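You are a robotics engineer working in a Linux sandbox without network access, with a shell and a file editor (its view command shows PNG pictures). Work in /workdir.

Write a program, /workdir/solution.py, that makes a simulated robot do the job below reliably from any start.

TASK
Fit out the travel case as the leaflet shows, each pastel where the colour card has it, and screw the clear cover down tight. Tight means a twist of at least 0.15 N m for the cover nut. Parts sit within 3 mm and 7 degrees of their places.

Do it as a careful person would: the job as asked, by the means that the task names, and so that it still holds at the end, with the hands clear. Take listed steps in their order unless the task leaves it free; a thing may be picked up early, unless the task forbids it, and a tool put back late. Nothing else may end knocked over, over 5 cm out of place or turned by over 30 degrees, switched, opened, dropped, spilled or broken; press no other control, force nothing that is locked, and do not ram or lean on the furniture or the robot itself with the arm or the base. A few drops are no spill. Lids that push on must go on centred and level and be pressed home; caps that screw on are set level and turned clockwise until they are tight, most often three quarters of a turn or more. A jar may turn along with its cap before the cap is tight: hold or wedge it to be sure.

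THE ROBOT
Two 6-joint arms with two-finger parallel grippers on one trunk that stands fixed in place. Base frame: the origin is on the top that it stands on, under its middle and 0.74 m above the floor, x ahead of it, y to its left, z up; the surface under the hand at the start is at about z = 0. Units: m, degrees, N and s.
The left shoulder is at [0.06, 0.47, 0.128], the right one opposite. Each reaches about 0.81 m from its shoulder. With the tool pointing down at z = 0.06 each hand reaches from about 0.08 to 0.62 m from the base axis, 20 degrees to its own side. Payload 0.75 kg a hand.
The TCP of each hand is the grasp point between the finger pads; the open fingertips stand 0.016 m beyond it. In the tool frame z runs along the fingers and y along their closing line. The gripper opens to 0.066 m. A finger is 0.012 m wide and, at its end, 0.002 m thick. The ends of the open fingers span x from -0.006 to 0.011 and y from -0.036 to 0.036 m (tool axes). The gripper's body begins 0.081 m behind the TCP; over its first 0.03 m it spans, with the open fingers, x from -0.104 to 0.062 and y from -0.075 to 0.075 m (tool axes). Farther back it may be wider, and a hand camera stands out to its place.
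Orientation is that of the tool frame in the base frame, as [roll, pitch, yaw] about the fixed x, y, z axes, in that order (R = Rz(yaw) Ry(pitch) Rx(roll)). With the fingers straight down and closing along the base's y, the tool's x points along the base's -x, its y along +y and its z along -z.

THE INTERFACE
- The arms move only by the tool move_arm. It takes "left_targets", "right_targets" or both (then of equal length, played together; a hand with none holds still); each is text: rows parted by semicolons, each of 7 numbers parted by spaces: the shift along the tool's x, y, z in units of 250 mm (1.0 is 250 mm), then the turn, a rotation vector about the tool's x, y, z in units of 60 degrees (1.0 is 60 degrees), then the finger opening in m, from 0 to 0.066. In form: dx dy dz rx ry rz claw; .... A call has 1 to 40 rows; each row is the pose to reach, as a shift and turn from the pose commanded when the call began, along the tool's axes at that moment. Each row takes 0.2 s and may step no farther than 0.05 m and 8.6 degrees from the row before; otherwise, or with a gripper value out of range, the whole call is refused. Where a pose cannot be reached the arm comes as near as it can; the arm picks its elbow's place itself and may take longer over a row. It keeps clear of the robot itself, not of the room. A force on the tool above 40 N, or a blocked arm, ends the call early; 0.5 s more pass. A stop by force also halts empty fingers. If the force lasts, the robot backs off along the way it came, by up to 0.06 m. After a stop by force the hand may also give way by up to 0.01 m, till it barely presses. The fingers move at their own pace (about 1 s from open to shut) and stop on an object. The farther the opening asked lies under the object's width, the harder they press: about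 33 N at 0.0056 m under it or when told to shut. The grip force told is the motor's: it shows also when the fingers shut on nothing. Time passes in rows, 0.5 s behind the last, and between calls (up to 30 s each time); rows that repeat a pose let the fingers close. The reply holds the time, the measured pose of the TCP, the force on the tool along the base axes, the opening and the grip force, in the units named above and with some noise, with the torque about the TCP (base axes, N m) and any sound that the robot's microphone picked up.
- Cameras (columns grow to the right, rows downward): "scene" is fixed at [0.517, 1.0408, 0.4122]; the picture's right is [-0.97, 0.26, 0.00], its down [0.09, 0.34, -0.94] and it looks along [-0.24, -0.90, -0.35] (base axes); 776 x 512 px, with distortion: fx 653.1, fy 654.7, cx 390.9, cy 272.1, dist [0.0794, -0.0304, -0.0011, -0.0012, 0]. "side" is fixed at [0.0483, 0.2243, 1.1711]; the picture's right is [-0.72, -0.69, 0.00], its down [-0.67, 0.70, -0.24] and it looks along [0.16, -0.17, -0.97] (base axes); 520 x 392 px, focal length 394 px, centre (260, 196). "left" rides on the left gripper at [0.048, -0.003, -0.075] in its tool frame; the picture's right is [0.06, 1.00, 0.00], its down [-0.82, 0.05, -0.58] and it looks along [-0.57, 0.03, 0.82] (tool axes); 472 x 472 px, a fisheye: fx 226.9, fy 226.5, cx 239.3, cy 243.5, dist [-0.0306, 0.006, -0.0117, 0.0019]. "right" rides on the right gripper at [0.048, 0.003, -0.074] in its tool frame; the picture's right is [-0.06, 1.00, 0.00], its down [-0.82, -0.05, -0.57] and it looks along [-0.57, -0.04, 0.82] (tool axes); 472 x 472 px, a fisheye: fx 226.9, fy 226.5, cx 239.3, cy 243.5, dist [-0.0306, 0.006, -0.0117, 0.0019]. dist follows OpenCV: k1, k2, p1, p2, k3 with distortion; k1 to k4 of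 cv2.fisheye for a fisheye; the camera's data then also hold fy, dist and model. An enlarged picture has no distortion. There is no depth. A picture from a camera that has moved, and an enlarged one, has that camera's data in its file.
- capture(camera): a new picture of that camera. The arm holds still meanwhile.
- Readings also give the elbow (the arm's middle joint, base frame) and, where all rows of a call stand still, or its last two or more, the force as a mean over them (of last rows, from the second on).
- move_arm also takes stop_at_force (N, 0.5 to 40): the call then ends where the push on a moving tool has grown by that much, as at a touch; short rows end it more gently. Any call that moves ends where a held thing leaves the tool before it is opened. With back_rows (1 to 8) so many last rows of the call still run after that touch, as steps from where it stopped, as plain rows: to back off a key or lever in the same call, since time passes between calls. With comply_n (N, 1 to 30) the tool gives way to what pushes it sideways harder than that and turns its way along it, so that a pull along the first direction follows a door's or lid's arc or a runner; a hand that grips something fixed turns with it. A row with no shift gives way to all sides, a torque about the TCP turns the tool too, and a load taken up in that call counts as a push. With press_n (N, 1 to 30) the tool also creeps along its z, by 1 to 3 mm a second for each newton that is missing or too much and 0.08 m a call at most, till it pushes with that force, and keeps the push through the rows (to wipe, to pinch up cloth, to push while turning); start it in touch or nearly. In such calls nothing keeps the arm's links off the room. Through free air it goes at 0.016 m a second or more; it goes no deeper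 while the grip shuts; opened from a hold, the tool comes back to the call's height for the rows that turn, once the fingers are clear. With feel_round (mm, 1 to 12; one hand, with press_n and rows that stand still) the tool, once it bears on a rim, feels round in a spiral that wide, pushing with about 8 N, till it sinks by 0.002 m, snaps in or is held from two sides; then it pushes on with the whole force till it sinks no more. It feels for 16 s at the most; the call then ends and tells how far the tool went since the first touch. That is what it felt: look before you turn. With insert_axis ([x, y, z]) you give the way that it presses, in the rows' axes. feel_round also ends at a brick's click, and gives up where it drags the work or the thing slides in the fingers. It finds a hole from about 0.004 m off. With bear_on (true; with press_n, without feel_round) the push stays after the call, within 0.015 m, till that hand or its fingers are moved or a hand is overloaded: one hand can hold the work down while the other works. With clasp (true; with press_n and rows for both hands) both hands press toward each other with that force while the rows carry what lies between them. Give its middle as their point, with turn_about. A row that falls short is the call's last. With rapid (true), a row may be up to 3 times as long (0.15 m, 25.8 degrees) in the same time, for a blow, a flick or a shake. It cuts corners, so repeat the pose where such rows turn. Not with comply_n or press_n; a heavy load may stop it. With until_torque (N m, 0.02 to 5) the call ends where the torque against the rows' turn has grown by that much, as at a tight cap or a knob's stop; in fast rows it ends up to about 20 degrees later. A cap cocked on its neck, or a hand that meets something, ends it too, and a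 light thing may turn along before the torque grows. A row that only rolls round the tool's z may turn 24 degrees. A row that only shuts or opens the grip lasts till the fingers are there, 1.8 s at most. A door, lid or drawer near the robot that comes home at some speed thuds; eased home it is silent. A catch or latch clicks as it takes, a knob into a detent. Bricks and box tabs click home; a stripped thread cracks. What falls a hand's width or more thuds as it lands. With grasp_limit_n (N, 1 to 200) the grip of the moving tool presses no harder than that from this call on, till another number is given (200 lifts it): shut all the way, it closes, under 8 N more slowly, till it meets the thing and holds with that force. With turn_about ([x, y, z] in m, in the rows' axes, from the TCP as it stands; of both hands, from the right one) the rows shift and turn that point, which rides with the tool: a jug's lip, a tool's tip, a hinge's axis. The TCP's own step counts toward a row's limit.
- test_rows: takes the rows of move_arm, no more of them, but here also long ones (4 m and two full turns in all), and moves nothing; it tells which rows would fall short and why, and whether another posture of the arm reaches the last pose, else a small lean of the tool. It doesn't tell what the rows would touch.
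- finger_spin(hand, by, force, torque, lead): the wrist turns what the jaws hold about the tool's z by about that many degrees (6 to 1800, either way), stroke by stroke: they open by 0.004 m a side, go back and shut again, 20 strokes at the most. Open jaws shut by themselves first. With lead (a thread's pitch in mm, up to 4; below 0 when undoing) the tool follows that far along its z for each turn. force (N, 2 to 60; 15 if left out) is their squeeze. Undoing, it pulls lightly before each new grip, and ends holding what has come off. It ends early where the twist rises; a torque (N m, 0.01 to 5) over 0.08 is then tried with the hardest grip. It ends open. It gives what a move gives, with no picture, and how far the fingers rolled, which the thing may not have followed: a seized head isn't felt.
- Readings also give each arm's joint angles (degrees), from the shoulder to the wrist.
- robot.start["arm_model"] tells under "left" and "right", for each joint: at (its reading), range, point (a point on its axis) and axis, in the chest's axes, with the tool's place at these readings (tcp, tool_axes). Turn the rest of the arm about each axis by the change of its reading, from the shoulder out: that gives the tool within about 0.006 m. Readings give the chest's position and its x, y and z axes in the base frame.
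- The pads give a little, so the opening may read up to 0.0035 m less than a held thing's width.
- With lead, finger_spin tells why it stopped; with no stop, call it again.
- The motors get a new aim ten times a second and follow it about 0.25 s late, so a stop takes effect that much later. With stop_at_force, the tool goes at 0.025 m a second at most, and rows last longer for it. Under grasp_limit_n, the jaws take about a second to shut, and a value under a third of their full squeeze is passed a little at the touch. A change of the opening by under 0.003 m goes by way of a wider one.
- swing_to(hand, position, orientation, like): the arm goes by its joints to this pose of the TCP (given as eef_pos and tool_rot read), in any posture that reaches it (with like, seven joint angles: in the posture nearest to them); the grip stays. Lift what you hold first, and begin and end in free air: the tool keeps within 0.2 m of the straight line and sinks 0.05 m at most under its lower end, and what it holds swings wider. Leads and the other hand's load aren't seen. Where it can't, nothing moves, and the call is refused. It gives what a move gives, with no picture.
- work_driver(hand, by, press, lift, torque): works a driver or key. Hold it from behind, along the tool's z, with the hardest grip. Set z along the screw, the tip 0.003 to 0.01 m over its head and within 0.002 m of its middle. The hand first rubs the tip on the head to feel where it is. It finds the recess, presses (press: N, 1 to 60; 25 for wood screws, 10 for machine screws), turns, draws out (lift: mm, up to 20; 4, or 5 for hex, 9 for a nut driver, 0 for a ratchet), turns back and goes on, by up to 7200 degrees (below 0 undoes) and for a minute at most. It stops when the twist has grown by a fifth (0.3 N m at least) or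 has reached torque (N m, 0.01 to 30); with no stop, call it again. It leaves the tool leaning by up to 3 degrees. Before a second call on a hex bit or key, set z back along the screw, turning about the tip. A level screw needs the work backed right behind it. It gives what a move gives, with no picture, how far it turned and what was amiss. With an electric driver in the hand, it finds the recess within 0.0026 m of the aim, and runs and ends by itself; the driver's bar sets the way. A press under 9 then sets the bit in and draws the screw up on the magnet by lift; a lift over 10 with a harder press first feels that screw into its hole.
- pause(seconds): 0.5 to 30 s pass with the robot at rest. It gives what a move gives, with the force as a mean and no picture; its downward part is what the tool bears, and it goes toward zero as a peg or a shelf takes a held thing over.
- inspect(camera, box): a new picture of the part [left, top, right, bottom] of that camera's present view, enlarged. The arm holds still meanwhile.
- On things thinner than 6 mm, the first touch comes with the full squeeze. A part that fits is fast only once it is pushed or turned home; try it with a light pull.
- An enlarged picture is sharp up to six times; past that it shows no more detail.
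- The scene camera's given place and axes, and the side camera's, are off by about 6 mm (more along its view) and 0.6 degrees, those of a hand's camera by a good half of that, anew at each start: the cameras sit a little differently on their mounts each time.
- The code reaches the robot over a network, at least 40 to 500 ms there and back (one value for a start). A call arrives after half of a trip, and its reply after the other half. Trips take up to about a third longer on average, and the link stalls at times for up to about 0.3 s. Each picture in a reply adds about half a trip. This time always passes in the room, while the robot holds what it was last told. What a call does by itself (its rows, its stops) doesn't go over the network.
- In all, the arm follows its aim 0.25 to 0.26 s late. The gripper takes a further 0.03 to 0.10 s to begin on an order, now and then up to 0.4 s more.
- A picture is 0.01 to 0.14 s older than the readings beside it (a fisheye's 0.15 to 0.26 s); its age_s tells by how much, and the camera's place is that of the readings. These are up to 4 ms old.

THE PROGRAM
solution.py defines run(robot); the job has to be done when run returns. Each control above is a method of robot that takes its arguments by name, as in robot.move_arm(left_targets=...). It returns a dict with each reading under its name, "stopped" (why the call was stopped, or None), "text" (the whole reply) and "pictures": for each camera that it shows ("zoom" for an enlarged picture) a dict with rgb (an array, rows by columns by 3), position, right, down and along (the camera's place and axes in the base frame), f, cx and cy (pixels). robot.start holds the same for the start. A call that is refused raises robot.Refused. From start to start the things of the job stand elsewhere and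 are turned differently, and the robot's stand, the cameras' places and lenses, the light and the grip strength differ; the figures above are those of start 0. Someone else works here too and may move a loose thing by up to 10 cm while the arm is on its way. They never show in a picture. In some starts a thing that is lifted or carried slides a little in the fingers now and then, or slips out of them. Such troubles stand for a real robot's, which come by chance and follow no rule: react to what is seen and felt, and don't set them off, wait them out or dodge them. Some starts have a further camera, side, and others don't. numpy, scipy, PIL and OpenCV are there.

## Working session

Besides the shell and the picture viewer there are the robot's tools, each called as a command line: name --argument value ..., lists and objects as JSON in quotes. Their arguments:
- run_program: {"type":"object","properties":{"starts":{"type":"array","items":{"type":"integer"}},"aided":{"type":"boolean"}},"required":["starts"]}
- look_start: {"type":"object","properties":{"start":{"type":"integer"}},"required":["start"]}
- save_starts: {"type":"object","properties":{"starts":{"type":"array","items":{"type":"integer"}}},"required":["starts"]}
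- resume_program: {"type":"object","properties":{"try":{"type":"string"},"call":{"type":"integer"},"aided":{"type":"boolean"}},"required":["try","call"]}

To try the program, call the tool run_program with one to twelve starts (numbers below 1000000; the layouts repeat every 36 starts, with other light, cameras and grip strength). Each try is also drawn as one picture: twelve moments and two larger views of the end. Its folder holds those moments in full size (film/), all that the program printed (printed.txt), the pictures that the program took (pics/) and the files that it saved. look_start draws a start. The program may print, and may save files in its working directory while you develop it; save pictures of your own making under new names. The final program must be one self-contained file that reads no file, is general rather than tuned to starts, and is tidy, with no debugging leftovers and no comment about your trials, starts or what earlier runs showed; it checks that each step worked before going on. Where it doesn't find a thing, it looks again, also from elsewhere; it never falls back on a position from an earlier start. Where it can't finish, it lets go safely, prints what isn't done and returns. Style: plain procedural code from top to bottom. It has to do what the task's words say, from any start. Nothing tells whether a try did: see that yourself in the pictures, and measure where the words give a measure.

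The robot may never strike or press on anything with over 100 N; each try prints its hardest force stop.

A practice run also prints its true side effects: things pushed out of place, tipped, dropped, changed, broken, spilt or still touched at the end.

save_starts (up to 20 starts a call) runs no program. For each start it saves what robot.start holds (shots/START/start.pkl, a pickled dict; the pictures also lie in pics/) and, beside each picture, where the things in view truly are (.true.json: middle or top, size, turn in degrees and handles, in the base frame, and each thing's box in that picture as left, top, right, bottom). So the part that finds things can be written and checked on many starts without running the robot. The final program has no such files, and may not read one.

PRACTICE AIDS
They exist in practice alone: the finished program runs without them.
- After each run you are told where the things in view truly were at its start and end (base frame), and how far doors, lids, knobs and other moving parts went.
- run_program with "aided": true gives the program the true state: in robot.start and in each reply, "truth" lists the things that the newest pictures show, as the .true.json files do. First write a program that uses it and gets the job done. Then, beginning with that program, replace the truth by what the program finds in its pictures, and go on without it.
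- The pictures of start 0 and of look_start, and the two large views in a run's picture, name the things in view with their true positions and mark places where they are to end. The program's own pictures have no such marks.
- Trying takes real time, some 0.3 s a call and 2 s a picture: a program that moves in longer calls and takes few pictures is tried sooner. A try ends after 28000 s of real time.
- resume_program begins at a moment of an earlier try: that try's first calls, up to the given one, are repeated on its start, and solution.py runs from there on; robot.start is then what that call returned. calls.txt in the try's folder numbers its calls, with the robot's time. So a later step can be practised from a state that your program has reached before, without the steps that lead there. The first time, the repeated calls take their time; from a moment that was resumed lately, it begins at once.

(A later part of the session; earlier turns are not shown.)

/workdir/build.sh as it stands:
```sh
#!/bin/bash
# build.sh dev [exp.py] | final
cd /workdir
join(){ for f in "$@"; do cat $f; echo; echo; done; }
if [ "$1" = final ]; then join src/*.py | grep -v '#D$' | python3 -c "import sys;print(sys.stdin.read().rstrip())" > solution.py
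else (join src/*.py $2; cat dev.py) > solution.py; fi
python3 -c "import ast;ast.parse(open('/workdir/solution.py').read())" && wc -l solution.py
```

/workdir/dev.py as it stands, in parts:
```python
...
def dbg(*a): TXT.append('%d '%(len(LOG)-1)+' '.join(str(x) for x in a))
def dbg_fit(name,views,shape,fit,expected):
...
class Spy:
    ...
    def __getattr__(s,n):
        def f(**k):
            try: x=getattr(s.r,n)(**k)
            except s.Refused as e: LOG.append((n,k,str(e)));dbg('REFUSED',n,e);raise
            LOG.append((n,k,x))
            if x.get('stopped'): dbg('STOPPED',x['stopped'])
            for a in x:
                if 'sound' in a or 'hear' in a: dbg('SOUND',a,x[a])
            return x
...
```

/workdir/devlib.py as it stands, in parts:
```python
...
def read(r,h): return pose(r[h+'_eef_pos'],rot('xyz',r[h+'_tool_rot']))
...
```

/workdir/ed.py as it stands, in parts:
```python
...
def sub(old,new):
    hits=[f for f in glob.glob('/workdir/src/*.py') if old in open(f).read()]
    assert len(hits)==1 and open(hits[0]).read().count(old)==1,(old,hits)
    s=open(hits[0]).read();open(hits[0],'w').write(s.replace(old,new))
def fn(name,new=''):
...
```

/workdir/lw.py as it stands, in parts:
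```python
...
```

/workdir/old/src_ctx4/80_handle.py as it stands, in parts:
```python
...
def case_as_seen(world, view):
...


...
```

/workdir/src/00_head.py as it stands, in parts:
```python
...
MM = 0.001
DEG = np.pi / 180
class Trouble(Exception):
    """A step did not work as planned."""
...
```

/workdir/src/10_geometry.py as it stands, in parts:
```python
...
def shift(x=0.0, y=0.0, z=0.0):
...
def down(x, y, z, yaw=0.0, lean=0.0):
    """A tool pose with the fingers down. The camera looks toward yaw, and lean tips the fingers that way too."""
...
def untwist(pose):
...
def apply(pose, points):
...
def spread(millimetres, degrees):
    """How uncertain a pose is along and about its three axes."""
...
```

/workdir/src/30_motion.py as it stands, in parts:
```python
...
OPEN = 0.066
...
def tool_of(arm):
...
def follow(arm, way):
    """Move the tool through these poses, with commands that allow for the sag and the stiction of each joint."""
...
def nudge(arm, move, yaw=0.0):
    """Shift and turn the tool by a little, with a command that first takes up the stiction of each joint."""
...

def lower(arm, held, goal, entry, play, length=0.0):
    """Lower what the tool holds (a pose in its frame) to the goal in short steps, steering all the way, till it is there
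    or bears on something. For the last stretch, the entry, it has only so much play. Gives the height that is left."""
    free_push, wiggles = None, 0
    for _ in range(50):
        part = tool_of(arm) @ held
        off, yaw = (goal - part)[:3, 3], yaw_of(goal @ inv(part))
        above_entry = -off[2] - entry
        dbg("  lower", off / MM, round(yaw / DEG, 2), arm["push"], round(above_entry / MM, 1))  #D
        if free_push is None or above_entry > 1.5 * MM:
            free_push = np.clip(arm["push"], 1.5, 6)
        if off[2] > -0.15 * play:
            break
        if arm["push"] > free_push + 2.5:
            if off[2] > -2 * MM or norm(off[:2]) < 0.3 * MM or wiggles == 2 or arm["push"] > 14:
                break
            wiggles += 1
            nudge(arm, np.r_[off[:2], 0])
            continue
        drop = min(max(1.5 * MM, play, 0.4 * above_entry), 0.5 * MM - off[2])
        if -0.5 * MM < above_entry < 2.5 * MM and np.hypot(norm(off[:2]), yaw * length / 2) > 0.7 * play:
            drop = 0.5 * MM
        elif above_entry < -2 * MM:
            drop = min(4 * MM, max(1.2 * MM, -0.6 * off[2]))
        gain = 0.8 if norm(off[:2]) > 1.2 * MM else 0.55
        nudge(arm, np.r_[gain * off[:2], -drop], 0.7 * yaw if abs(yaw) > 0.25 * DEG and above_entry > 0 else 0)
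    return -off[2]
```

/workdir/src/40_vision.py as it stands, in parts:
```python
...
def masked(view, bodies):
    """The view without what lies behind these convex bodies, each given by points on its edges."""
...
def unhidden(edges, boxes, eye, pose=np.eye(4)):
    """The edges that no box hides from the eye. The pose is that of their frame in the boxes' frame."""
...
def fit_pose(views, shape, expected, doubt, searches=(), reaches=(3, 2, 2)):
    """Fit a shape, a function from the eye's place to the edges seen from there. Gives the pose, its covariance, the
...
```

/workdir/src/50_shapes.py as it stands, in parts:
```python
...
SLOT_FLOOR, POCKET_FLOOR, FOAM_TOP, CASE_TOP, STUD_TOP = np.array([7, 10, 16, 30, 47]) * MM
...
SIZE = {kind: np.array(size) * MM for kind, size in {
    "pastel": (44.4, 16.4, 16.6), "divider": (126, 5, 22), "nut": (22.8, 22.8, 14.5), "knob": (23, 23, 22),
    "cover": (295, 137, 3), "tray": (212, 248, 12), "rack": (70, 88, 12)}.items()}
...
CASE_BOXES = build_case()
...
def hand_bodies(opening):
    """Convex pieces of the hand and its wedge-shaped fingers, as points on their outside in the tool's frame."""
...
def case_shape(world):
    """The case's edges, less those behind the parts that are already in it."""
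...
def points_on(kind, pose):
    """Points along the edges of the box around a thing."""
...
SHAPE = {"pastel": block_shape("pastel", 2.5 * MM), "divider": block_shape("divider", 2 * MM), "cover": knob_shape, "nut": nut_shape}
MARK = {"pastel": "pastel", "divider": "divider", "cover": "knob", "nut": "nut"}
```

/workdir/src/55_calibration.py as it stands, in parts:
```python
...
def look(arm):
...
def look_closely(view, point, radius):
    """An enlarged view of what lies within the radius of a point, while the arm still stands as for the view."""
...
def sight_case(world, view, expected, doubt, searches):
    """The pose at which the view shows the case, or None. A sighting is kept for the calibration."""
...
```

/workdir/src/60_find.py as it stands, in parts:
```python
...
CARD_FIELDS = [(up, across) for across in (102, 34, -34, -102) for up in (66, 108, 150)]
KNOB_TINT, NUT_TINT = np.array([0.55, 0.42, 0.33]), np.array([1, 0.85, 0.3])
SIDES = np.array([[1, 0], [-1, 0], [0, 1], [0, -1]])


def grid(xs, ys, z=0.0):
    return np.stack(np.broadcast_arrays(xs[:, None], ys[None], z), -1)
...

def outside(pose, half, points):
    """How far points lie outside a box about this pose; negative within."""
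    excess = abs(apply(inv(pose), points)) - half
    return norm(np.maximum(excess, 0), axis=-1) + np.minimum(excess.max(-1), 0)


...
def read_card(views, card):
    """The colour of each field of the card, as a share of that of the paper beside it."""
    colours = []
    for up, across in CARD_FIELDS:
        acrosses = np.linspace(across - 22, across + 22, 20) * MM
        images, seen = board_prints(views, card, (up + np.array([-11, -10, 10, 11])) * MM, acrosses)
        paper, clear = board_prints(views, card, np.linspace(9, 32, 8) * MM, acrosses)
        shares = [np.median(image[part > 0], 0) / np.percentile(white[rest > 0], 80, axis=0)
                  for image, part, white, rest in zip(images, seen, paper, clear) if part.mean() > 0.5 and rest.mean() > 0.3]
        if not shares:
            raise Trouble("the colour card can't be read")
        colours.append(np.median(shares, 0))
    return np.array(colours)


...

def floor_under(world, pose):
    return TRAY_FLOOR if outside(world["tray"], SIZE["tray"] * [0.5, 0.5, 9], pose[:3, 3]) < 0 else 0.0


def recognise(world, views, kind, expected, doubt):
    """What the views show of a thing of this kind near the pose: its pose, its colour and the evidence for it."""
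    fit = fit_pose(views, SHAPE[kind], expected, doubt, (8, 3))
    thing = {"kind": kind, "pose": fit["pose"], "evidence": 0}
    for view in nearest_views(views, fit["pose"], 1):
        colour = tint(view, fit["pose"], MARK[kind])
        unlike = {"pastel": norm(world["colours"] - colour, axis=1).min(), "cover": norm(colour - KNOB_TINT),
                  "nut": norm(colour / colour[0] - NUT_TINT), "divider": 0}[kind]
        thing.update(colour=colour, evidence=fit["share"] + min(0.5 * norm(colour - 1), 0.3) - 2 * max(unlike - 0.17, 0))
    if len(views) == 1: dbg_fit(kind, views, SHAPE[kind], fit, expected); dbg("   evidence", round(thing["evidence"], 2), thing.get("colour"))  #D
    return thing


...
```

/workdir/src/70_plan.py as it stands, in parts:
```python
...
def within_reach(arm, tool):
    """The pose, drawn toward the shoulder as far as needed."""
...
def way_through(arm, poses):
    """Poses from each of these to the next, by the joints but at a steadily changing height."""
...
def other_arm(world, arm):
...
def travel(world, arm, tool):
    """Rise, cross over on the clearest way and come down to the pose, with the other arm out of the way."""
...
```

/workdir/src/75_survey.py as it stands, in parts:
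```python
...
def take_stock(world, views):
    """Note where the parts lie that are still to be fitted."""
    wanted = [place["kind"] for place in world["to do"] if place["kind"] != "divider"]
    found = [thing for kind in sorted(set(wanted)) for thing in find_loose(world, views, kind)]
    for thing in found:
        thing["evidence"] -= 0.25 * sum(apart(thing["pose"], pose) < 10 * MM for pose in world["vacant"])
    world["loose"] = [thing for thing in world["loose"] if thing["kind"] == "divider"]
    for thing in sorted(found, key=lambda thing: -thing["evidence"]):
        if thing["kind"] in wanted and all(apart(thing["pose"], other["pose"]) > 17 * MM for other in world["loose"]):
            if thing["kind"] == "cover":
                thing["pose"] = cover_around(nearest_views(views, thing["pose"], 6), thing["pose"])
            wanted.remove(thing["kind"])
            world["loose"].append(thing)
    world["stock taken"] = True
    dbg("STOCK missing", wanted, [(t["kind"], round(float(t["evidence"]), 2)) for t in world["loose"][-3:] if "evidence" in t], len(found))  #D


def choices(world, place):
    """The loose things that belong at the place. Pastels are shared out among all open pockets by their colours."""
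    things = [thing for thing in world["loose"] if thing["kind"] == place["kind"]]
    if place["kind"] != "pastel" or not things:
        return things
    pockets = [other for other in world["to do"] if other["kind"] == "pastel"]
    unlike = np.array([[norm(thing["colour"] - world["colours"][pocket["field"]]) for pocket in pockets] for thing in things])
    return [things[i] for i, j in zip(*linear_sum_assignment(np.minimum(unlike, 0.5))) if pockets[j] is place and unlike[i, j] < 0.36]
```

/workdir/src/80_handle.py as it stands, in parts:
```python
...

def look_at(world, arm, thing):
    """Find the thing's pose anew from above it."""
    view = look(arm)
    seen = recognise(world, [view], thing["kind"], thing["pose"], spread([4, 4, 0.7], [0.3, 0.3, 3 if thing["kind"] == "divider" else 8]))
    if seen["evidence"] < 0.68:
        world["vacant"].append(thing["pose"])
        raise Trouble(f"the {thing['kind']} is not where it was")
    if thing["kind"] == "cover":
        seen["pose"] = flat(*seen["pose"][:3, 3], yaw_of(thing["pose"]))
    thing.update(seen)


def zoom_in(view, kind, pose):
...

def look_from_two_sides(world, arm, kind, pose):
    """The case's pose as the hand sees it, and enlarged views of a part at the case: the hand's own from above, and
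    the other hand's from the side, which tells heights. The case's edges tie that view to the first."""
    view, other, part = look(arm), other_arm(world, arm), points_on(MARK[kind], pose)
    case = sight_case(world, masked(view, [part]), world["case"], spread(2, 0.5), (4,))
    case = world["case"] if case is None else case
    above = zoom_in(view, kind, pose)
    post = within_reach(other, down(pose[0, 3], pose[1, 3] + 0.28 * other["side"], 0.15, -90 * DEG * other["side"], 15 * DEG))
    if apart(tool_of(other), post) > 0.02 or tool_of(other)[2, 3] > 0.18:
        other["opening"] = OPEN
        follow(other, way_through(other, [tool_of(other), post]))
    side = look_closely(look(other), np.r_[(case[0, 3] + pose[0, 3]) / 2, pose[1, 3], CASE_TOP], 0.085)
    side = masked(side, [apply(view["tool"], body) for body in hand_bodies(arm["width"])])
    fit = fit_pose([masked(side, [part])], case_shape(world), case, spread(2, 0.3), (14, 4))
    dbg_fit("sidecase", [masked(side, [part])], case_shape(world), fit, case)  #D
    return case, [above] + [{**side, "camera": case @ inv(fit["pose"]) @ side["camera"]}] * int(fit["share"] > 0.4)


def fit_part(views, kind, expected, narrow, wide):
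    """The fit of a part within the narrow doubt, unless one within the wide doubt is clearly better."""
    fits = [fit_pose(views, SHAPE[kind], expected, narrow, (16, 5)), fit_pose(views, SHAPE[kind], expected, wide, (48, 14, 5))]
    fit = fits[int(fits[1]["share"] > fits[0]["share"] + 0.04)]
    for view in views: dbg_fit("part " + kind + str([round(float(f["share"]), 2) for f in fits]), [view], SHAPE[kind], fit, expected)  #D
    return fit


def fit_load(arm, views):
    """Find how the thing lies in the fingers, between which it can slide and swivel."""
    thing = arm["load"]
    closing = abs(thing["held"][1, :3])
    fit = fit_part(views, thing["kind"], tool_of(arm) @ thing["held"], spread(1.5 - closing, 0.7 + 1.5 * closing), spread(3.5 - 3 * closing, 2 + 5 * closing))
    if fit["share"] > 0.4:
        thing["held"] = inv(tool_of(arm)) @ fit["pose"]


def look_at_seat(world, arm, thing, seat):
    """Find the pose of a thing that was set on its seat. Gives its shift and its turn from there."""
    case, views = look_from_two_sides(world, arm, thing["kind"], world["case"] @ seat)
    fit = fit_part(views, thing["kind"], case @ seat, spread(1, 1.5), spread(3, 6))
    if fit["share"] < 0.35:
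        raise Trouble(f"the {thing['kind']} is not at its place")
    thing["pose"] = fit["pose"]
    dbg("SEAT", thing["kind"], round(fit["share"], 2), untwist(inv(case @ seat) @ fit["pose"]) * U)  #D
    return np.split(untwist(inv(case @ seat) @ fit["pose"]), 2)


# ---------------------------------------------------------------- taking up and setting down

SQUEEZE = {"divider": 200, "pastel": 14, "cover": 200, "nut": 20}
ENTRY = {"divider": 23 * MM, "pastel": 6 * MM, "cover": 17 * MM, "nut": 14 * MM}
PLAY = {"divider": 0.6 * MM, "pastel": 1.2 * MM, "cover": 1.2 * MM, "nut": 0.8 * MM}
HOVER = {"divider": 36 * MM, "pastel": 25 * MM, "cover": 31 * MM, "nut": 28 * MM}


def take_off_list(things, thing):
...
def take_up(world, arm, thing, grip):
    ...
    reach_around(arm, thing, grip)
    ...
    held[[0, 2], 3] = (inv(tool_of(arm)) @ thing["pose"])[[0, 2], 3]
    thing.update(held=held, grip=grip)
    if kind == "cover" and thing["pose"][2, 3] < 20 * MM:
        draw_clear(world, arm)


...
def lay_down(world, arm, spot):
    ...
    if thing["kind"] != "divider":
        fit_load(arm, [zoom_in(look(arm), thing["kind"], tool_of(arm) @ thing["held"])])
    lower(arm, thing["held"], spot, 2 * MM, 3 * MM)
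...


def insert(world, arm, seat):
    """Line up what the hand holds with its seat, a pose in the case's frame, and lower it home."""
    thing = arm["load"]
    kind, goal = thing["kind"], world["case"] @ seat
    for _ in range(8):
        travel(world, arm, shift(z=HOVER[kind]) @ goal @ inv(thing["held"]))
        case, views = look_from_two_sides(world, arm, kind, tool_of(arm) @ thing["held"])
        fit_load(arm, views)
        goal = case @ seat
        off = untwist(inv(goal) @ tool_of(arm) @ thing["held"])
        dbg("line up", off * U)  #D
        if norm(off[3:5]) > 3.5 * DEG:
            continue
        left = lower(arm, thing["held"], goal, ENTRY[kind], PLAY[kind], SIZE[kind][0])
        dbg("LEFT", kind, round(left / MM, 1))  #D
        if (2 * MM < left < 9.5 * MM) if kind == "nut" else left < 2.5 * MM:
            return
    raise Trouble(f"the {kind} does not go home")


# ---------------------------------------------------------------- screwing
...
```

```bash
cd /workdir; cat > /tmp/e.py <<'E'
import sys;sys.path.insert(0,'/workdir')
from ed import *
sub('''KNOB_TINT, NUT_TINT = np.array([0.55, 0.42, 0.33]), np.array([1, 0.85, 0.3])
SIDES = np.array([[1, 0], [-1, 0], [0, 1], [0, -1]])
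''','''KNOB_TINT, NUT_TINT = np.array([0.55, 0.42, 0.33]), np.array([1, 0.85, 0.3])
PASTEL_TINTS = {"red": (0.93, 0.27, 0.32), "orange": (1.07, 0.64, 0.32), "yellow": (1.1, 1.01, 0.3), "blue": (0.27, 0.43, 0.94),
                "purple": (0.55, 0.34, 0.8), "pink": (1.06, 0.73, 0.91), "brown": (0.56, 0.37, 0.27), "green": (0.39, 0.72, 0.33),
                "teal": (0.26, 0.79, 0.84), "black": (0.24, 0.23, 0.25), "grey": (0.7, 0.71, 0.77), "white": (1.1, 1.12, 1.14)}
''')
sub('''def outside(pose, half, points):''','''def unlikeness(tints, names):
    """How much each tint differs from each named colour. Brightness counts less, as the light may be patchy."""
    difference = np.array(tints)[:, None] - [PASTEL_TINTS[name] for name in names]
    return norm(difference - 0.65 * difference.mean(2, keepdims=True), axis=2)


def outside(pose, half, points):''')
sub('''    """The colour of each field of the card, as a share of that of the paper beside it."""
    colours = []''','''    """The name of the colour in each field of the card."""
    colours, names = [], list(PASTEL_TINTS)''')
sub('''    return np.array(colours)
''','''    dbg("CARD", unlikeness(colours, names).diagonal(), linear_sum_assignment(unlikeness(colours, names) ** 2)[1])  #D
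    return [names[k] for k in linear_sum_assignment(unlikeness(colours, names) ** 2)[1]]
''')
sub('norm(world["colours"] - colour, axis=1).min()','norm([*PASTEL_TINTS.values()] - colour, axis=1).min()')
sub('''    unlike = np.array([[norm(thing["colour"] - world["colours"][pocket["field"]]) for pocket in pockets] for thing in things])
    return [things[i] for i, j in zip(*linear_sum_assignment(np.minimum(unlike, 0.5))) if pockets[j] is place and unlike[i, j] < 0.36]''',
'''    unlike = unlikeness([thing["colour"] for thing in things], [world["colours"][pocket["field"]] for pocket in pockets])
    return [things[i] for i, j in zip(*linear_sum_assignment(np.minimum(unlike, 0.4))) if pockets[j] is place and unlike[i, j] < 0.3]''')
sub('''    wanted = [place["kind"] for place in world["to do"] if place["kind"] != "divider"]
''','''    world["loose"] = [thing for thing in world["loose"] if thing["kind"] == "divider" or in_case(world, thing["pose"])]
    wanted = [place["kind"] for place in world["to do"]]
    for thing in world["loose"]:
        wanted.remove(thing["kind"])
''')
sub('''    world["loose"] = [thing for thing in world["loose"] if thing["kind"] == "divider"]
''','')
sub('for kind in sorted(set(wanted)) for','for kind in sorted(set(wanted) - {"divider"}) for')
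sub('''def floor_under(''','''def in_case(world, pose):
    return outside(world["case"], (0.069, 0.148, 1), pose[:3, 3]) < 0


def floor_under(''')
fn('look_from_two_sides','''def case_as_seen(world, view, kind, pose):
    """The case's pose in a view in which a part at this pose hides some of it."""
    seen = sight_case(world, masked(view, [points_on(MARK[kind], pose)]), world["case"], spread(2, 0.5), (4,))
    return world["case"] if seen is None else seen


def side_view(world, arm, case, pose):
    """What the other hand sees of the divider that this one holds at the pose. The case's edges place its camera."""
    other = other_arm(world, arm)
    other["opening"] = OPEN
    post = within_reach(other, down(pose[0, 3], pose[1, 3] + 0.28 * other["side"], 0.15, -90 * DEG * other["side"], 15 * DEG))
    follow(other, way_through(other, [tool_of(other), post]))
    view = look_closely(look(other), np.r_[case[0, 3], pose[1, 3], CASE_TOP], 0.085)
    view = masked(view, [apply(tool_of(arm), body) for body in hand_bodies(arm["width"])])
    fit = fit_pose([masked(view, [points_on("divider", pose)])], case_shape(world), case, spread(2, 0.3), (14, 4))
    dbg_fit("sidecase", [view], case_shape(world), fit, case)  #D
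    return [{**view, "camera": case @ inv(fit["pose"]) @ view["camera"]}] if fit["share"] > 0.4 else []''')
fn('fit_part')
fn('fit_load','''def fit_load(arm, view, more=()):
    """Find how the thing lies in the fingers, between which it can slide and swivel."""
    thing = arm["load"]
    kind, expected = thing["kind"], view["tool"] @ thing["gripped"]
    closing = abs(thing["gripped"][1, :3])
    if kind == "pastel":
        views, searches, doubt = [view], (15, 5), spread(2.5 - 2.2 * closing, 0.4 + 1.6 * closing)
    else:
        views, searches = [zoom_in(view, kind, expected), *more], (48, 14, 5)
        doubt = spread([4, 0.1, 3], [0.05, 5, 0.3]) if kind == "divider" else spread(2.5 - 2 * closing, 1.5 + 3 * closing)
    fit = max((fit_pose(views, SHAPE[kind], expected, doubt, reaches) for reaches in (searches, searches[1:])), key=lambda fit: fit["share"])
    for view in views: dbg_fit("held " + kind, [view], SHAPE[kind], fit, expected)  #D
    if fit["share"] > 0.4:
        thing["held"] = inv(tool_of(arm)) @ fit["pose"]''')
fn('look_at_seat','''def look_at_seat(world, arm, thing, seat):
    """Find the pose of a thing that was set on its seat, from above and then aslant across its length, which tells
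    heights. Gives its shift and its turn from the seat."""
    kind, goal = thing["kind"], world["case"] @ seat
    views = [look(arm)]
    yaw = -90 * DEG * arm["side"] if kind == "divider" else 0
    travel(world, arm, within_reach(arm, down(*goal[:2, 3], 0.08, yaw) @ shift(x=0.075)))
    views.append(look(arm))
    views = [{**view, "camera": world["case"] @ inv(case_as_seen(world, view, kind, goal)) @ view["camera"]} for view in views]
    boxes = np.concatenate([CASE_BOXES, *world["fitted"].values()])
    fits = [fit_pose(views, lambda eye: unhidden(SHAPE[kind](eye), boxes, eye, seat), goal, doubt, searches)
            for doubt, searches in ((spread(1, 1.5), (4,)), (spread(3, 6), (16, 5)))]
    fit = fits[int(fits[1]["share"] > fits[0]["share"] + 0.08)]
    for view in views: dbg_fit("seated " + kind + str([round(float(f["share"]), 2) for f in fits]), [view], SHAPE[kind], fit, goal)  #D
    if fit["share"] < 0.35:
        raise Trouble(f"the {kind} is not at its place")
    thing["pose"] = fit["pose"]
    dbg("SEAT", kind, round(fit["share"], 2), untwist(inv(goal) @ fit["pose"]) * U)  #D
    return np.split(untwist(inv(goal) @ fit["pose"]), 2)''')
sub('thing.update(held=held, grip=grip)\n    if kind == "cover" and thing["pose"][2, 3] < 20 * MM:','thing.update(gripped=held, held=held, grip=grip)\n    if in_case(world, thing["pose"]):\n        lift_out(arm, ENTRY[kind])\n    elif kind == "cover":')
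sub('fit_load(arm, [zoom_in(look(arm), thing["kind"], tool_of(arm) @ thing["held"])])','fit_load(arm, look(arm))')
sub('''HOVER = {''','''HOME = {"divider": 8 * MM, "pastel": 4 * MM, "cover": 5 * MM, "nut": 9.5 * MM}
HOVER = {''')
fn('insert','''def insert(world, arm, seat):
    """Line up what the hand holds with its seat, a pose in the case's frame, and lower it home."""
    thing = arm["load"]
    kind, goal = thing["kind"], world["case"] @ seat
    for _ in range(3 if kind == "pastel" else 6):
        travel(world, arm, shift(z=HOVER[kind]) @ goal @ inv(thing["held"]))
        view, pose = look(arm), tool_of(arm) @ thing["held"]
        case = case_as_seen(world, view, kind, pose)
        fit_load(arm, view, side_view(world, arm, case, pose) if kind == "divider" else [])
        goal = case @ seat
        off = untwist(inv(goal) @ tool_of(arm) @ thing["held"])
        dbg("line up", off * U)  #D
        if norm(off[3:5]) > 3 * DEG:
            continue
        left = lower(arm, thing["held"], goal, ENTRY[kind], PLAY[kind], SIZE[kind][0])
        dbg("LEFT", kind, round(left / MM, 1))  #D
        if left < HOME[kind] and (kind != "nut" or left > 2 * MM):
            return
        lift_out(arm, ENTRY[kind] - left)
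    raise Trouble(f"the {kind} does not go home")''')
sub('''def lower(arm, held''','''def lift_out(arm, height):
    """Raise the tool in short steps that keep it plumb, so that what it holds does not bind."""
    goal = shift(z=1.5 * height) @ tool_of(arm)
    for _ in range(12):
        off = (goal - tool_of(arm))[:3, 3]
        if off[2] > 3 * MM:
            nudge(arm, np.r_[0.6 * off[:2], 4 * MM])


def lower(arm, held''')
sub('off[2] > -2 * MM or norm(off[:2]) < 0.3 * MM or wiggles','off[2] > -2 * MM or wiggles')
sub('''    look_at(world, arm, thing)
    if all(''','''    if not in_case(world, thing["pose"]):
        look_at(world, arm, thing)
    if all(''')
E
python3 /tmp/e.py && python3 - <<'E'
s=open('/workdir/dev.py').read()
s=s.replace("LOG.append((n,k,x))\n","LOG.append((n,k,{a:b for a,b in x.items() if a!='pictures'}))\n")
open('/workdir/dev.py','w').write(s)
E
```

```text
(no output)
```

```bash
cd /workdir; cat > exp.py <<'E'
_lp=list_places
SUB=(0,1,2,9,12,13)
def list_places():
    P=_lp();return [P[i] for i in SUB]
_ts0=take_stock
def take_stock(world,views):
    td=world['to do'];world['to do']=[p for p in _lp() if p['name'] not in world['fitted']];_ts0(world,views);world['to do']=td
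_ins=insert;BAD=set()
def insert(world,arm,seat):
    n=world['to do'][0]['name']
    if arm['load']['kind']=='pastel' and n not in BAD and len(BAD)<2:
        BAD.add(n);r=np.random.default_rng(int(arm['reading'][0,3]*1e5));h=HOME['pastel'];HOME['pastel']=1
        s=shift(x=r.choice([-1,1])*r.uniform(3,5)*MM) if r.random()<.7 else shift(y=r.choice([-1,1])*r.uniform(3,6)*MM)
        dbg('MISPLACE',s[:2,3]/MM)
        try: _ins(world,arm,seat@s)
        finally: HOME['pastel']=h
    else: _ins(world,arm,seat)
E
./build.sh dev exp.py
```

```text
1527 solution.py
```

run_program --starts '[2,3,4,5,8,15,18,27,31,32]' --aided true

```text
start 2: the program ran to its end; ended at 567 s after 313 calls; force stops 0; side effects: none; picture: runs/025_start2/film.png
truly, at the start (base frame, m): case divider middle [0.196, 0.0, 0.015], turned 0.0 degrees; case divider middle [0.23, 0.0, 0.015], turned 0.0 degrees; case divider middle [0.264, 0.0, 0.015], turned 0.0 degrees; yellow half stick middle [0.492, -0.309, 0.008], turned 21.0 degrees; orange half stick middle [0.311, -0.373, 0.012], turned 59.0 degrees; red half stick middle [0.126, -0.102, 0.008], turned 1.0 degrees; pink half stick middle [0.353, -0.494, 0.008], turned 165.0 degrees; purple half stick middle [0.261, -0.304, 0.012], turned 171.0 degrees; blue half stick middle [0.109, -0.266, 0.008], turned -2.0 degrees; teal half stick middle [0.274, -0.218, 0.012], turned 115.0 degrees; green half stick middle [0.335, -0.202, 0.012], turned -180.0 degrees; brown half stick middle [0.216, -0.492, 0.008], turned 133.0 degrees; white half stick middle [0.068, -0.097, 0.008], turned 120.0 degrees; grey half stick middle [0.563, -0.45, 0.008], turned 123.0 degrees; black half stick middle [0.492, -0.244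, 0.008], turned -44.0 degrees; clear case cover middle [0.326, 0.388, 0.011], turned -169.0 degrees
truly, at the end (base frame, m): case divider middle [0.385, -0.067, 0.018], turned -90.0 degrees; case divider middle [0.384, -0.001, 0.018], turned -90.0 degrees; case divider middle [0.385, 0.065, 0.018], turned 90.0 degrees; yellow half stick middle [0.492, -0.309, 0.008], turned 21.0 degrees; orange half stick middle [0.311, -0.373, 0.012], turned 59.0 degrees; red half stick middle [0.126, -0.102, 0.008], turned 1.0 degrees; pink half stick middle [0.353, -0.494, 0.008], turned 165.0 degrees; purple half stick middle [0.261, -0.304, 0.012], turned 171.0 degrees; blue half stick middle [0.109, -0.266, 0.008], turned -2.0 degrees; teal half stick middle [0.274, -0.218, 0.012], turned 115.0 degrees; green half stick middle [0.335, -0.202, 0.012], turned -180.0 degrees; brown half stick middle [0.351, -0.034, 0.018], turned 90.0 degrees; white half stick middle [0.068, -0.097, 0.008], turned 120.0 degrees; grey half stick middle [0.385, -0.099, 0.018], turned -90.0 degrees; black half stick middle [0.352, -0.1, 0.021], turned 90.0 degrees; clear case cover middle [0.326, 0.388, 0.011], turned -169.0 degrees

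start 3: the program ran to its end; ended at 718 s after 368 calls; force stops 0; side effects: none; picture: runs/025_start3/film.png
truly, at the start (base frame, m): case divider middle [0.196, 0.1, 0.015], turned 0.0 degrees; case divider middle [0.23, 0.1, 0.015], turned 0.0 degrees; case divider middle [0.264, 0.1, 0.015], turned 0.0 degrees; yellow half stick middle [0.075, 0.166, 0.008], turned 163.0 degrees; orange half stick middle [0.453, -0.349, 0.008], turned -164.0 degrees; red half stick middle [0.51, -0.299, 0.008], turned -4.0 degrees; pink half stick middle [0.124, 0.022, 0.008], turned 42.0 degrees; purple half stick middle [0.375, -0.293, 0.012], turned -42.0 degrees; blue half stick middle [0.505, -0.18, 0.008], turned 88.0 degrees; teal half stick middle [0.468, -0.092, 0.008], turned -31.0 degrees; green half stick middle [0.403, -0.41, 0.008], turned 121.0 degrees; brown half stick middle [0.302, -0.139, 0.012], turned -68.0 degrees; white half stick middle [0.091, -0.111, 0.008], turned -177.0 degrees; grey half stick middle [0.182, -0.249, 0.008], turned -58.0 degrees; black half stick middle [0.407, -0.192, 0.012], turned -152.0 degrees; clear case cover middle [0.299, 0.473, 0.011], turned 177.0 degrees
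truly, at the end (base frame, m): case divider middle [0.385, 0.034, 0.018], turned 90.0 degrees; case divider middle [0.386, 0.1, 0.018], turned 90.0 degrees; case divider middle [0.386, 0.166, 0.018], turned 90.0 degrees; yellow half stick middle [0.075, 0.166, 0.008], turned 163.0 degrees; orange half stick middle [0.453, -0.349, 0.008], turned -164.0 degrees; red half stick middle [0.51, -0.299, 0.008], turned -4.0 degrees; pink half stick middle [0.124, 0.022, 0.008], turned 42.0 degrees; purple half stick middle [0.375, -0.293, 0.012], turned -42.0 degrees; blue half stick middle [0.505, -0.18, 0.008], turned 88.0 degrees; teal half stick middle [0.468, -0.092, 0.008], turned -31.0 degrees; green half stick middle [0.403, -0.41, 0.008], turned 121.0 degrees; brown half stick middle [0.351, 0.072, 0.022], turned -90.0 degrees; white half stick middle [0.091, -0.111, 0.008], turned -177.0 degrees; grey half stick middle [0.385, 0.001, 0.018], turned -90.0 degrees; black half stick middle [0.351, -0.002, 0.021], turned -90.0 degrees; clear case cover middle [0.299, 0.473, 0.011], turned 177.0 degrees

start 4: the program ran to its end; ended at 674 s after 421 calls; force stops 0; side effects: none; picture: runs/025_start4/film.png
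truly, at the start (base frame, m): case divider middle [0.146, 0.15, 0.015], turned 0.0 degrees; case divider middle [0.18, 0.15, 0.015], turned 0.0 degrees; case divider middle [0.214, 0.15, 0.015], turned 0.0 degrees; yellow half stick middle [0.14, 0.048, 0.008], turned 91.0 degrees; orange half stick middle [0.436, -0.124, 0.008], turned 1.0 degrees; red half stick middle [0.213, -0.188, 0.012], turned 85.0 degrees; pink half stick middle [0.086, -0.164, 0.008], turned 136.0 degrees; purple half stick middle [0.074, 0.033, 0.008], turned 79.0 degrees; blue half stick middle [0.588, -0.254, 0.008], turned 130.0 degrees; teal half stick middle [0.346, -0.027, 0.008], turned 0.0 degrees; green half stick middle [-0.005, 0.1, 0.008], turned -74.0 degrees; brown half stick middle [0.236, -0.353, 0.008], turned -47.0 degrees; white half stick middle [0.366, -0.348, 0.008], turned 175.0 degrees; grey half stick middle [0.173, -0.165, 0.008], turned -89.0 degrees; black half stick middle [0.221, -0.118, 0.012], turned 142.0 degrees; clear case cover middle [0.276, 0.482, 0.011], turned -2.0 degrees
truly, at the end (base frame, m): case divider middle [0.335, 0.083, 0.018], turned 90.0 degrees; case divider middle [0.335, 0.15, 0.018], turned 90.0 degrees; case divider middle [0.335, 0.216, 0.018], turned 90.0 degrees; yellow half stick middle [0.14, 0.048, 0.008], turned 91.0 degrees; orange half stick middle [0.436, -0.124, 0.008], turned 1.0 degrees; red half stick middle [0.213, -0.188, 0.012], turned 85.0 degrees; pink half stick middle [0.086, -0.164, 0.008], turned 136.0 degrees; purple half stick middle [0.074, 0.033, 0.008], turned 79.0 degrees; blue half stick middle [0.588, -0.254, 0.008], turned 130.0 degrees; teal half stick middle [0.346, -0.027, 0.008], turned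 0.0 degrees; green half stick middle [-0.005, 0.1, 0.008], turned -74.0 degrees; brown half stick middle [0.291, 0.11, 0.024], turned -108.0 degrees; white half stick middle [0.366, -0.348, 0.008], turned 175.0 degrees; grey half stick middle [0.173, -0.165, 0.008], turned -89.0 degrees; black half stick middle [0.221, -0.118, 0.012], turned 142.0 degrees; clear case cover middle [0.276, 0.482, 0.011], turned -2.0 degrees
Stopped: no grip takes the pastel to its place. Not done: pastel 1 of bay 3, pastel 1 of bay 4, pastel 2 of bay 4.

start 5: the program ran to its end; ended at 694 s after 395 calls; force stops 0; side effects: none; picture: runs/025_start5/film.png
truly, at the start (base frame, m): case divider middle [0.196, 0.1, 0.015], turned 0.0 degrees; case divider middle [0.23, 0.1, 0.015], turned 0.0 degrees; case divider middle [0.264, 0.1, 0.015], turned 0.0 degrees; yellow half stick middle [0.176, -0.198, 0.008], turned -147.0 degrees; orange half stick middle [0.443, -0.42, 0.008], turned -119.0 degrees; red half stick middle [0.108, 0.051, 0.008], turned 124.0 degrees; pink half stick middle [0.357, -0.366, 0.008], turned 165.0 degrees; purple half stick middle [0.278, -0.406, 0.008], turned 72.0 degrees; blue half stick middle [0.303, -0.191, 0.012], turned -50.0 degrees; teal half stick middle [0.506, -0.064, 0.008], turned -15.0 degrees; green half stick middle [0.203, -0.333, 0.008], turned -83.0 degrees; brown half stick middle [0.523, -0.117, 0.008], turned -65.0 degrees; white half stick middle [0.114, -0.012, 0.008], turned -96.0 degrees; grey half stick middle [0.498, -0.311, 0.008], turned -150.0 degrees; black half stick middle [0.44, -0.139, 0.012], turned 96.0 degrees; clear case cover middle [0.344, 0.398, 0.011], turned 0.0 degrees
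truly, at the end (base frame, m): case divider middle [0.386, 0.033, 0.018], turned 90.0 degrees; case divider middle [0.385, 0.099, 0.018], turned 90.0 degrees; case divider middle [0.385, 0.165, 0.018], turned 89.0 degrees; yellow half stick middle [0.176, -0.198, 0.008], turned -147.0 degrees; orange half stick middle [0.443, -0.42, 0.008], turned -119.0 degrees; red half stick middle [0.108, 0.051, 0.008], turned 124.0 degrees; pink half stick middle [0.357, -0.366, 0.008], turned 165.0 degrees; purple half stick middle [0.278, -0.406, 0.008], turned 72.0 degrees; blue half stick middle [0.303, -0.191, 0.012], turned -50.0 degrees; teal half stick middle [0.506, -0.064, 0.008], turned -15.0 degrees; green half stick middle [0.203, -0.333, 0.008], turned -83.0 degrees; brown half stick middle [0.351, 0.066, 0.018], turned -90.0 degrees; white half stick middle [0.114, -0.012, 0.008], turned -96.0 degrees; grey half stick middle [0.386, 0.0, 0.018], turned -90.0 degrees; black half stick middle [0.351, 0.0, 0.018], turned 90.0 degrees; clear case cover middle [0.344, 0.398, 0.011], turned 0.0 degrees

start 8: the program ran to its end; ended at 568 s after 334 calls; force stops 0; side effects: none; picture: runs/025_start8/film.png
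truly, at the start (base frame, m): case divider middle [0.196, 0.1, 0.015], turned 0.0 degrees; case divider middle [0.23, 0.1, 0.015], turned 0.0 degrees; case divider middle [0.264, 0.1, 0.015], turned 0.0 degrees; yellow half stick middle [0.132, 0.04, 0.008], turned 37.0 degrees; orange half stick middle [0.49, -0.242, 0.008], turned -64.0 degrees; red half stick middle [0.418, -0.147, 0.012], turned -158.0 degrees; pink half stick middle [0.188, -0.292, 0.008], turned -164.0 degrees; purple half stick middle [0.157, -0.098, 0.008], turned 176.0 degrees; blue half stick middle [0.5, -0.344, 0.008], turned -67.0 degrees; teal half stick middle [0.377, -0.413, 0.008], turned -57.0 degrees; green half stick middle [0.225, -0.024, 0.008], turned 45.0 degrees; brown half stick middle [0.515, -0.051, 0.008], turned 131.0 degrees; white half stick middle [0.322, -0.122, 0.012], turned -39.0 degrees; grey half stick middle [0.509, -0.132, 0.008], turned 152.0 degrees; black half stick middle [0.153, -0.212, 0.008], turned -23.0 degrees; clear case cover middle [0.373, 0.46, 0.011], turned 114.0 degrees
truly, at the end (base frame, m): case divider middle [0.385, 0.032, 0.018], turned 90.0 degrees; case divider middle [0.386, 0.098, 0.018], turned 90.0 degrees; case divider middle [0.385, 0.165, 0.018], turned 90.0 degrees; yellow half stick middle [0.132, 0.04, 0.008], turned 37.0 degrees; orange half stick middle [0.49, -0.242, 0.008], turned -64.0 degrees; red half stick middle [0.418, -0.147, 0.012], turned -158.0 degrees; pink half stick middle [0.188, -0.292, 0.008], turned -164.0 degrees; purple half stick middle [0.157, -0.098, 0.008], turned 176.0 degrees; blue half stick middle [0.5, -0.344, 0.008], turned -67.0 degrees; teal half stick middle [0.377, -0.413, 0.008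], turned -57.0 degrees; green half stick middle [0.225, -0.024, 0.008], turned 45.0 degrees; brown half stick middle [0.348, 0.067, 0.022], turned 90.0 degrees; white half stick middle [0.322, -0.122, 0.012], turned -39.0 degrees; grey half stick middle [0.385, -0.001, 0.018], turned -90.0 degrees; black half stick middle [0.349, -0.001, 0.021], turned -90.0 degrees; clear case cover middle [0.373, 0.46, 0.011], turned 114.0 degrees

start 15: the program ran to its end; ended at 621 s after 333 calls; force stops 0; side effects: none; picture: runs/025_start15/film.png
truly, at the start (base frame, m): case divider middle [0.196, 0.1, 0.015], turned 0.0 degrees; case divider middle [0.23, 0.1, 0.015], turned 0.0 degrees; case divider middle [0.264, 0.1, 0.015], turned 0.0 degrees; yellow half stick middle [0.109, -0.05, 0.008], turned 115.0 degrees; orange half stick middle [0.512, 0.084, 0.008], turned 96.0 degrees; red half stick middle [0.426, -0.3, 0.012], turned -93.0 degrees; pink half stick middle [0.501, -0.133, 0.008], turned -99.0 degrees; purple half stick middle [0.174, -0.177, 0.008], turned -106.0 degrees; blue half stick middle [0.174, -0.279, 0.008], turned 56.0 degrees; teal half stick middle [0.269, -0.103, 0.012], turned 179.0 degrees; green half stick middle [0.321, -0.43, 0.008], turned 6.0 degrees; brown half stick middle [0.19, -0.009, 0.008], turned 100.0 degrees; white half stick middle [0.517, -0.231, 0.008], turned 169.0 degrees; grey half stick middle [0.22, -0.381, 0.008], turned -1.0 degrees; black half stick middle [0.442, -0.373, 0.008], turned 70.0 degrees; clear case cover middle [0.37, 0.478, 0.011], turned 169.0 degrees
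truly, at the end (base frame, m): case divider middle [0.386, 0.033, 0.018], turned 90.0 degrees; case divider middle [0.386, 0.099, 0.018], turned 90.0 degrees; case divider middle [0.385, 0.165, 0.018], turned 90.0 degrees; yellow half stick middle [0.109, -0.05, 0.008], turned 115.0 degrees; orange half stick middle [0.512, 0.084, 0.008], turned 96.0 degrees; red half stick middle [0.426, -0.3, 0.012], turned -93.0 degrees; pink half stick middle [0.501, -0.133, 0.008], turned -99.0 degrees; purple half stick middle [0.174, -0.177, 0.008], turned -106.0 degrees; blue half stick middle [0.174, -0.279, 0.008], turned 56.0 degrees; teal half stick middle [0.269, -0.103, 0.012], turned 179.0 degrees; green half stick middle [0.321, -0.43, 0.008], turned 6.0 degrees; brown half stick middle [0.351, 0.066, 0.018], turned 90.0 degrees; white half stick middle [0.517, -0.231, 0.008], turned 169.0 degrees; grey half stick middle [0.385, 0.0, 0.018], turned -91.0 degrees; black half stick middle [0.352, 0.001, 0.018], turned 90.0 degrees; clear case cover middle [0.37, 0.478, 0.011], turned 169.0 degrees

start 18: the program ran to its end; ended at 723 s after 417 calls; force stops 0; side effects: none; picture: runs/025_start18/film.png
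truly, at the start (base frame, m): case divider middle [0.196, 0.1, 0.015], turned 0.0 degrees; case divider middle [0.23, 0.1, 0.015], turned 0.0 degrees; case divider middle [0.264, 0.1, 0.015], turned 0.0 degrees; yellow half stick middle [0.422, -0.301, 0.012], turned -69.0 degrees; orange half stick middle [0.426, -0.384, 0.008], turned -153.0 degrees; red half stick middle [0.266, -0.26, 0.012], turned 119.0 degrees; pink half stick middle [0.523, -0.35, 0.008], turned 77.0 degrees; purple half stick middle [0.3, -0.388, 0.008], turned -69.0 degrees; blue half stick middle [0.151, -0.054, 0.008], turned 74.0 degrees; teal half stick middle [0.12, -0.347, 0.008], turned -78.0 degrees; green half stick middle [0.201, -0.08, 0.008], turned 76.0 degrees; brown half stick middle [0.2, -0.302, 0.008], turned -126.0 degrees; white half stick middle [0.099, -0.211, 0.008], turned -116.0 degrees; grey half stick middle [0.518, -0.094, 0.008], turned -76.0 degrees; black half stick middle [0.493, -0.208, 0.008], turned -126.0 degrees; clear case cover middle [0.298, 0.45, 0.011], turned -57.0 degrees
truly, at the end (base frame, m): case divider middle [0.384, 0.033, 0.018], turned 90.0 degrees; case divider middle [0.384, 0.099, 0.018], turned 90.0 degrees; case divider middle [0.384, 0.165, 0.018], turned 90.0 degrees; yellow half stick middle [0.422, -0.301, 0.012], turned -69.0 degrees; orange half stick middle [0.426, -0.384, 0.008], turned -153.0 degrees; red half stick middle [0.266, -0.26, 0.012], turned 119.0 degrees; pink half stick middle [0.523, -0.35, 0.008], turned 77.0 degrees; purple half stick middle [0.3, -0.388, 0.008], turned -69.0 degrees; blue half stick middle [0.151, -0.054, 0.008], turned 74.0 degrees; teal half stick middle [0.12, -0.347, 0.008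], turned -78.0 degrees; green half stick middle [0.201, -0.08, 0.008], turned 76.0 degrees; brown half stick middle [0.351, 0.066, 0.018], turned -90.0 degrees; white half stick middle [0.099, -0.211, 0.008], turned -116.0 degrees; grey half stick middle [0.384, 0.001, 0.018], turned -90.0 degrees; black half stick middle [0.351, 0.001, 0.018], turned -89.0 degrees; clear case cover middle [0.298, 0.45, 0.011], turned -57.0 degrees

start 27: the program ran to its end; ended at 674 s after 357 calls; force stops 0; side effects: none; picture: runs/025_start27/film.png
truly, at the start (base frame, m): case divider middle [0.196, 0.1, 0.015], turned 0.0 degrees; case divider middle [0.23, 0.1, 0.015], turned 0.0 degrees; case divider middle [0.264, 0.1, 0.015], turned 0.0 degrees; yellow half stick middle [0.407, -0.13, 0.012], turned 42.0 degrees; orange half stick middle [0.502, -0.202, 0.008], turned -119.0 degrees; red half stick middle [0.118, 0.088, 0.008], turned 174.0 degrees; pink half stick middle [0.508, -0.324, 0.008], turned 85.0 degrees; purple half stick middle [0.167, -0.028, 0.008], turned 120.0 degrees; blue half stick middle [0.354, -0.39, 0.008], turned -116.0 degrees; teal half stick middle [0.253, -0.154, 0.012], turned 98.0 degrees; green half stick middle [0.241, -0.027, 0.008], turned -77.0 degrees; brown half stick middle [0.234, -0.381, 0.008], turned -27.0 degrees; white half stick middle [0.122, -0.245, 0.008], turned 108.0 degrees; grey half stick middle [0.505, 0.095, 0.008], turned 95.0 degrees; black half stick middle [0.411, -0.251, 0.012], turned 171.0 degrees; clear case cover middle [0.383, 0.448, 0.011], turned -97.0 degrees
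truly, at the end (base frame, m): case divider middle [0.386, 0.033, 0.018], turned 90.0 degrees; case divider middle [0.386, 0.099, 0.018], turned 90.0 degrees; case divider middle [0.386, 0.165, 0.018], turned 90.0 degrees; yellow half stick middle [0.407, -0.13, 0.012], turned 42.0 degrees; orange half stick middle [0.502, -0.202, 0.008], turned -119.0 degrees; red half stick middle [0.118, 0.088, 0.008], turned 174.0 degrees; pink half stick middle [0.508, -0.324, 0.008], turned 85.0 degrees; purple half stick middle [0.167, -0.028, 0.008], turned 120.0 degrees; blue half stick middle [0.354, -0.39, 0.008], turned -116.0 degrees; teal half stick middle [0.253, -0.154, 0.012], turned 98.0 degrees; green half stick middle [0.241, -0.027, 0.008], turned -77.0 degrees; brown half stick middle [0.353, 0.066, 0.018], turned -89.0 degrees; white half stick middle [0.122, -0.245, 0.008], turned 108.0 degrees; grey half stick middle [0.385, 0.0, 0.018], turned 90.0 degrees; black half stick middle [0.353, 0.001, 0.021], turned -90.0 degrees; clear case cover middle [0.383, 0.448, 0.011], turned -97.0 degrees

start 31: the program ran to its end; ended at 744 s after 404 calls; force stops 0; side effects: none; picture: runs/025_start31/film.png
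truly, at the start (base frame, m): case divider middle [0.146, 0.15, 0.015], turned 0.0 degrees; case divider middle [0.18, 0.15, 0.015], turned 0.0 degrees; case divider middle [0.214, 0.15, 0.015], turned 0.0 degrees; yellow half stick middle [0.349, -0.224, 0.012], turned 113.0 degrees; orange half stick middle [0.299, -0.126, 0.012], turned -156.0 degrees; red half stick middle [0.432, -0.288, 0.008], turned 7.0 degrees; pink half stick middle [0.238, -0.076, 0.012], turned -61.0 degrees; purple half stick middle [0.471, 0.097, 0.008], turned 88.0 degrees; blue half stick middle [0.103, -0.299, 0.008], turned 17.0 degrees; teal half stick middle [0.283, -0.23, 0.012], turned -159.0 degrees; green half stick middle [0.255, -0.375, 0.008], turned 32.0 degrees; brown half stick middle [0.492, -0.334, 0.008], turned 0.0 degrees; white half stick middle [0.211, -0.216, 0.012], turned 78.0 degrees; grey half stick middle [0.082, 0.177, 0.008], turned -142.0 degrees; black half stick middle [0.433, -0.089, 0.008], turned -15.0 degrees; clear case cover middle [0.267, 0.488, 0.011], turned 104.0 degrees
truly, at the end (base frame, m): case divider middle [0.335, 0.084, 0.018], turned 90.0 degrees; case divider middle [0.335, 0.151, 0.018], turned 90.0 degrees; case divider middle [0.335, 0.216, 0.018], turned 90.0 degrees; yellow half stick middle [0.349, -0.224, 0.012], turned 113.0 degrees; orange half stick middle [0.299, -0.126, 0.012], turned -156.0 degrees; red half stick middle [0.432, -0.288, 0.008], turned 7.0 degrees; pink half stick middle [0.238, -0.076, 0.012], turned -61.0 degrees; purple half stick middle [0.471, 0.097, 0.008], turned 88.0 degrees; blue half stick middle [0.103, -0.299, 0.008], turned 17.0 degrees; teal half stick middle [0.283, -0.23, 0.012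], turned -159.0 degrees; green half stick middle [0.255, -0.375, 0.008], turned 32.0 degrees; brown half stick middle [0.3, 0.116, 0.018], turned 90.0 degrees; white half stick middle [0.211, -0.216, 0.012], turned 78.0 degrees; grey half stick middle [0.334, 0.05, 0.018], turned -90.0 degrees; black half stick middle [0.3, 0.048, 0.022], turned 90.0 degrees; clear case cover middle [0.267, 0.488, 0.011], turned 104.0 degrees

start 32: the program ran to its end; ended at 623 s after 366 calls; force stops 0; side effects: none; picture: runs/025_start32/film.png
truly, at the start (base frame, m): case divider middle [0.146, 0.15, 0.015], turned 0.0 degrees; case divider middle [0.18, 0.15, 0.015], turned 0.0 degrees; case divider middle [0.214, 0.15, 0.015], turned 0.0 degrees; yellow half stick middle [0.154, 0.0, 0.008], turned -139.0 degrees; orange half stick middle [0.491, 0.057, 0.008], turned 32.0 degrees; red half stick middle [0.251, -0.248, 0.012], turned 18.0 degrees; pink half stick middle [0.316, -0.198, 0.012], turned -124.0 degrees; purple half stick middle [0.305, -0.057, 0.012], turned 0.0 degrees; blue half stick middle [0.177, -0.342, 0.008], turned 54.0 degrees; teal half stick middle [0.224, -0.195, 0.012], turned -119.0 degrees; green half stick middle [0.434, -0.197, 0.008], turned 114.0 degrees; brown half stick middle [0.446, -0.299, 0.008], turned -90.0 degrees; white half stick middle [0.211, -0.085, 0.012], turned -167.0 degrees; grey half stick middle [0.301, -0.36, 0.008], turned -176.0 degrees; black half stick middle [0.024, -0.225, 0.008], turned 137.0 degrees; clear case cover middle [0.215, 0.496, 0.011], turned -86.0 degrees
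truly, at the end (base frame, m): case divider middle [0.334, 0.085, 0.018], turned 90.0 degrees; case divider middle [0.335, 0.151, 0.018], turned 90.0 degrees; case divider middle [0.335, 0.217, 0.018], turned 90.0 degrees; yellow half stick middle [0.154, 0.0, 0.008], turned -139.0 degrees; orange half stick middle [0.491, 0.057, 0.008], turned 32.0 degrees; red half stick middle [0.251, -0.248, 0.012], turned 18.0 degrees; pink half stick middle [0.316, -0.198, 0.012], turned -124.0 degrees; purple half stick middle [0.305, -0.057, 0.012], turned 0.0 degrees; blue half stick middle [0.177, -0.342, 0.008], turned 54.0 degrees; teal half stick middle [0.224, -0.195, 0.012], turned -119.0 degrees; green half stick middle [0.434, -0.197, 0.008], turned 114.0 degrees; brown half stick middle [0.3, 0.119, 0.018], turned -90.0 degrees; white half stick middle [0.211, -0.085, 0.012], turned -167.0 degrees; grey half stick middle [0.335, 0.052, 0.018], turned -90.0 degrees; black half stick middle [0.301, 0.047, 0.022], turned 90.0 degrees; clear case cover middle [0.215, 0.496, 0.011], turned -86.0 degrees
```

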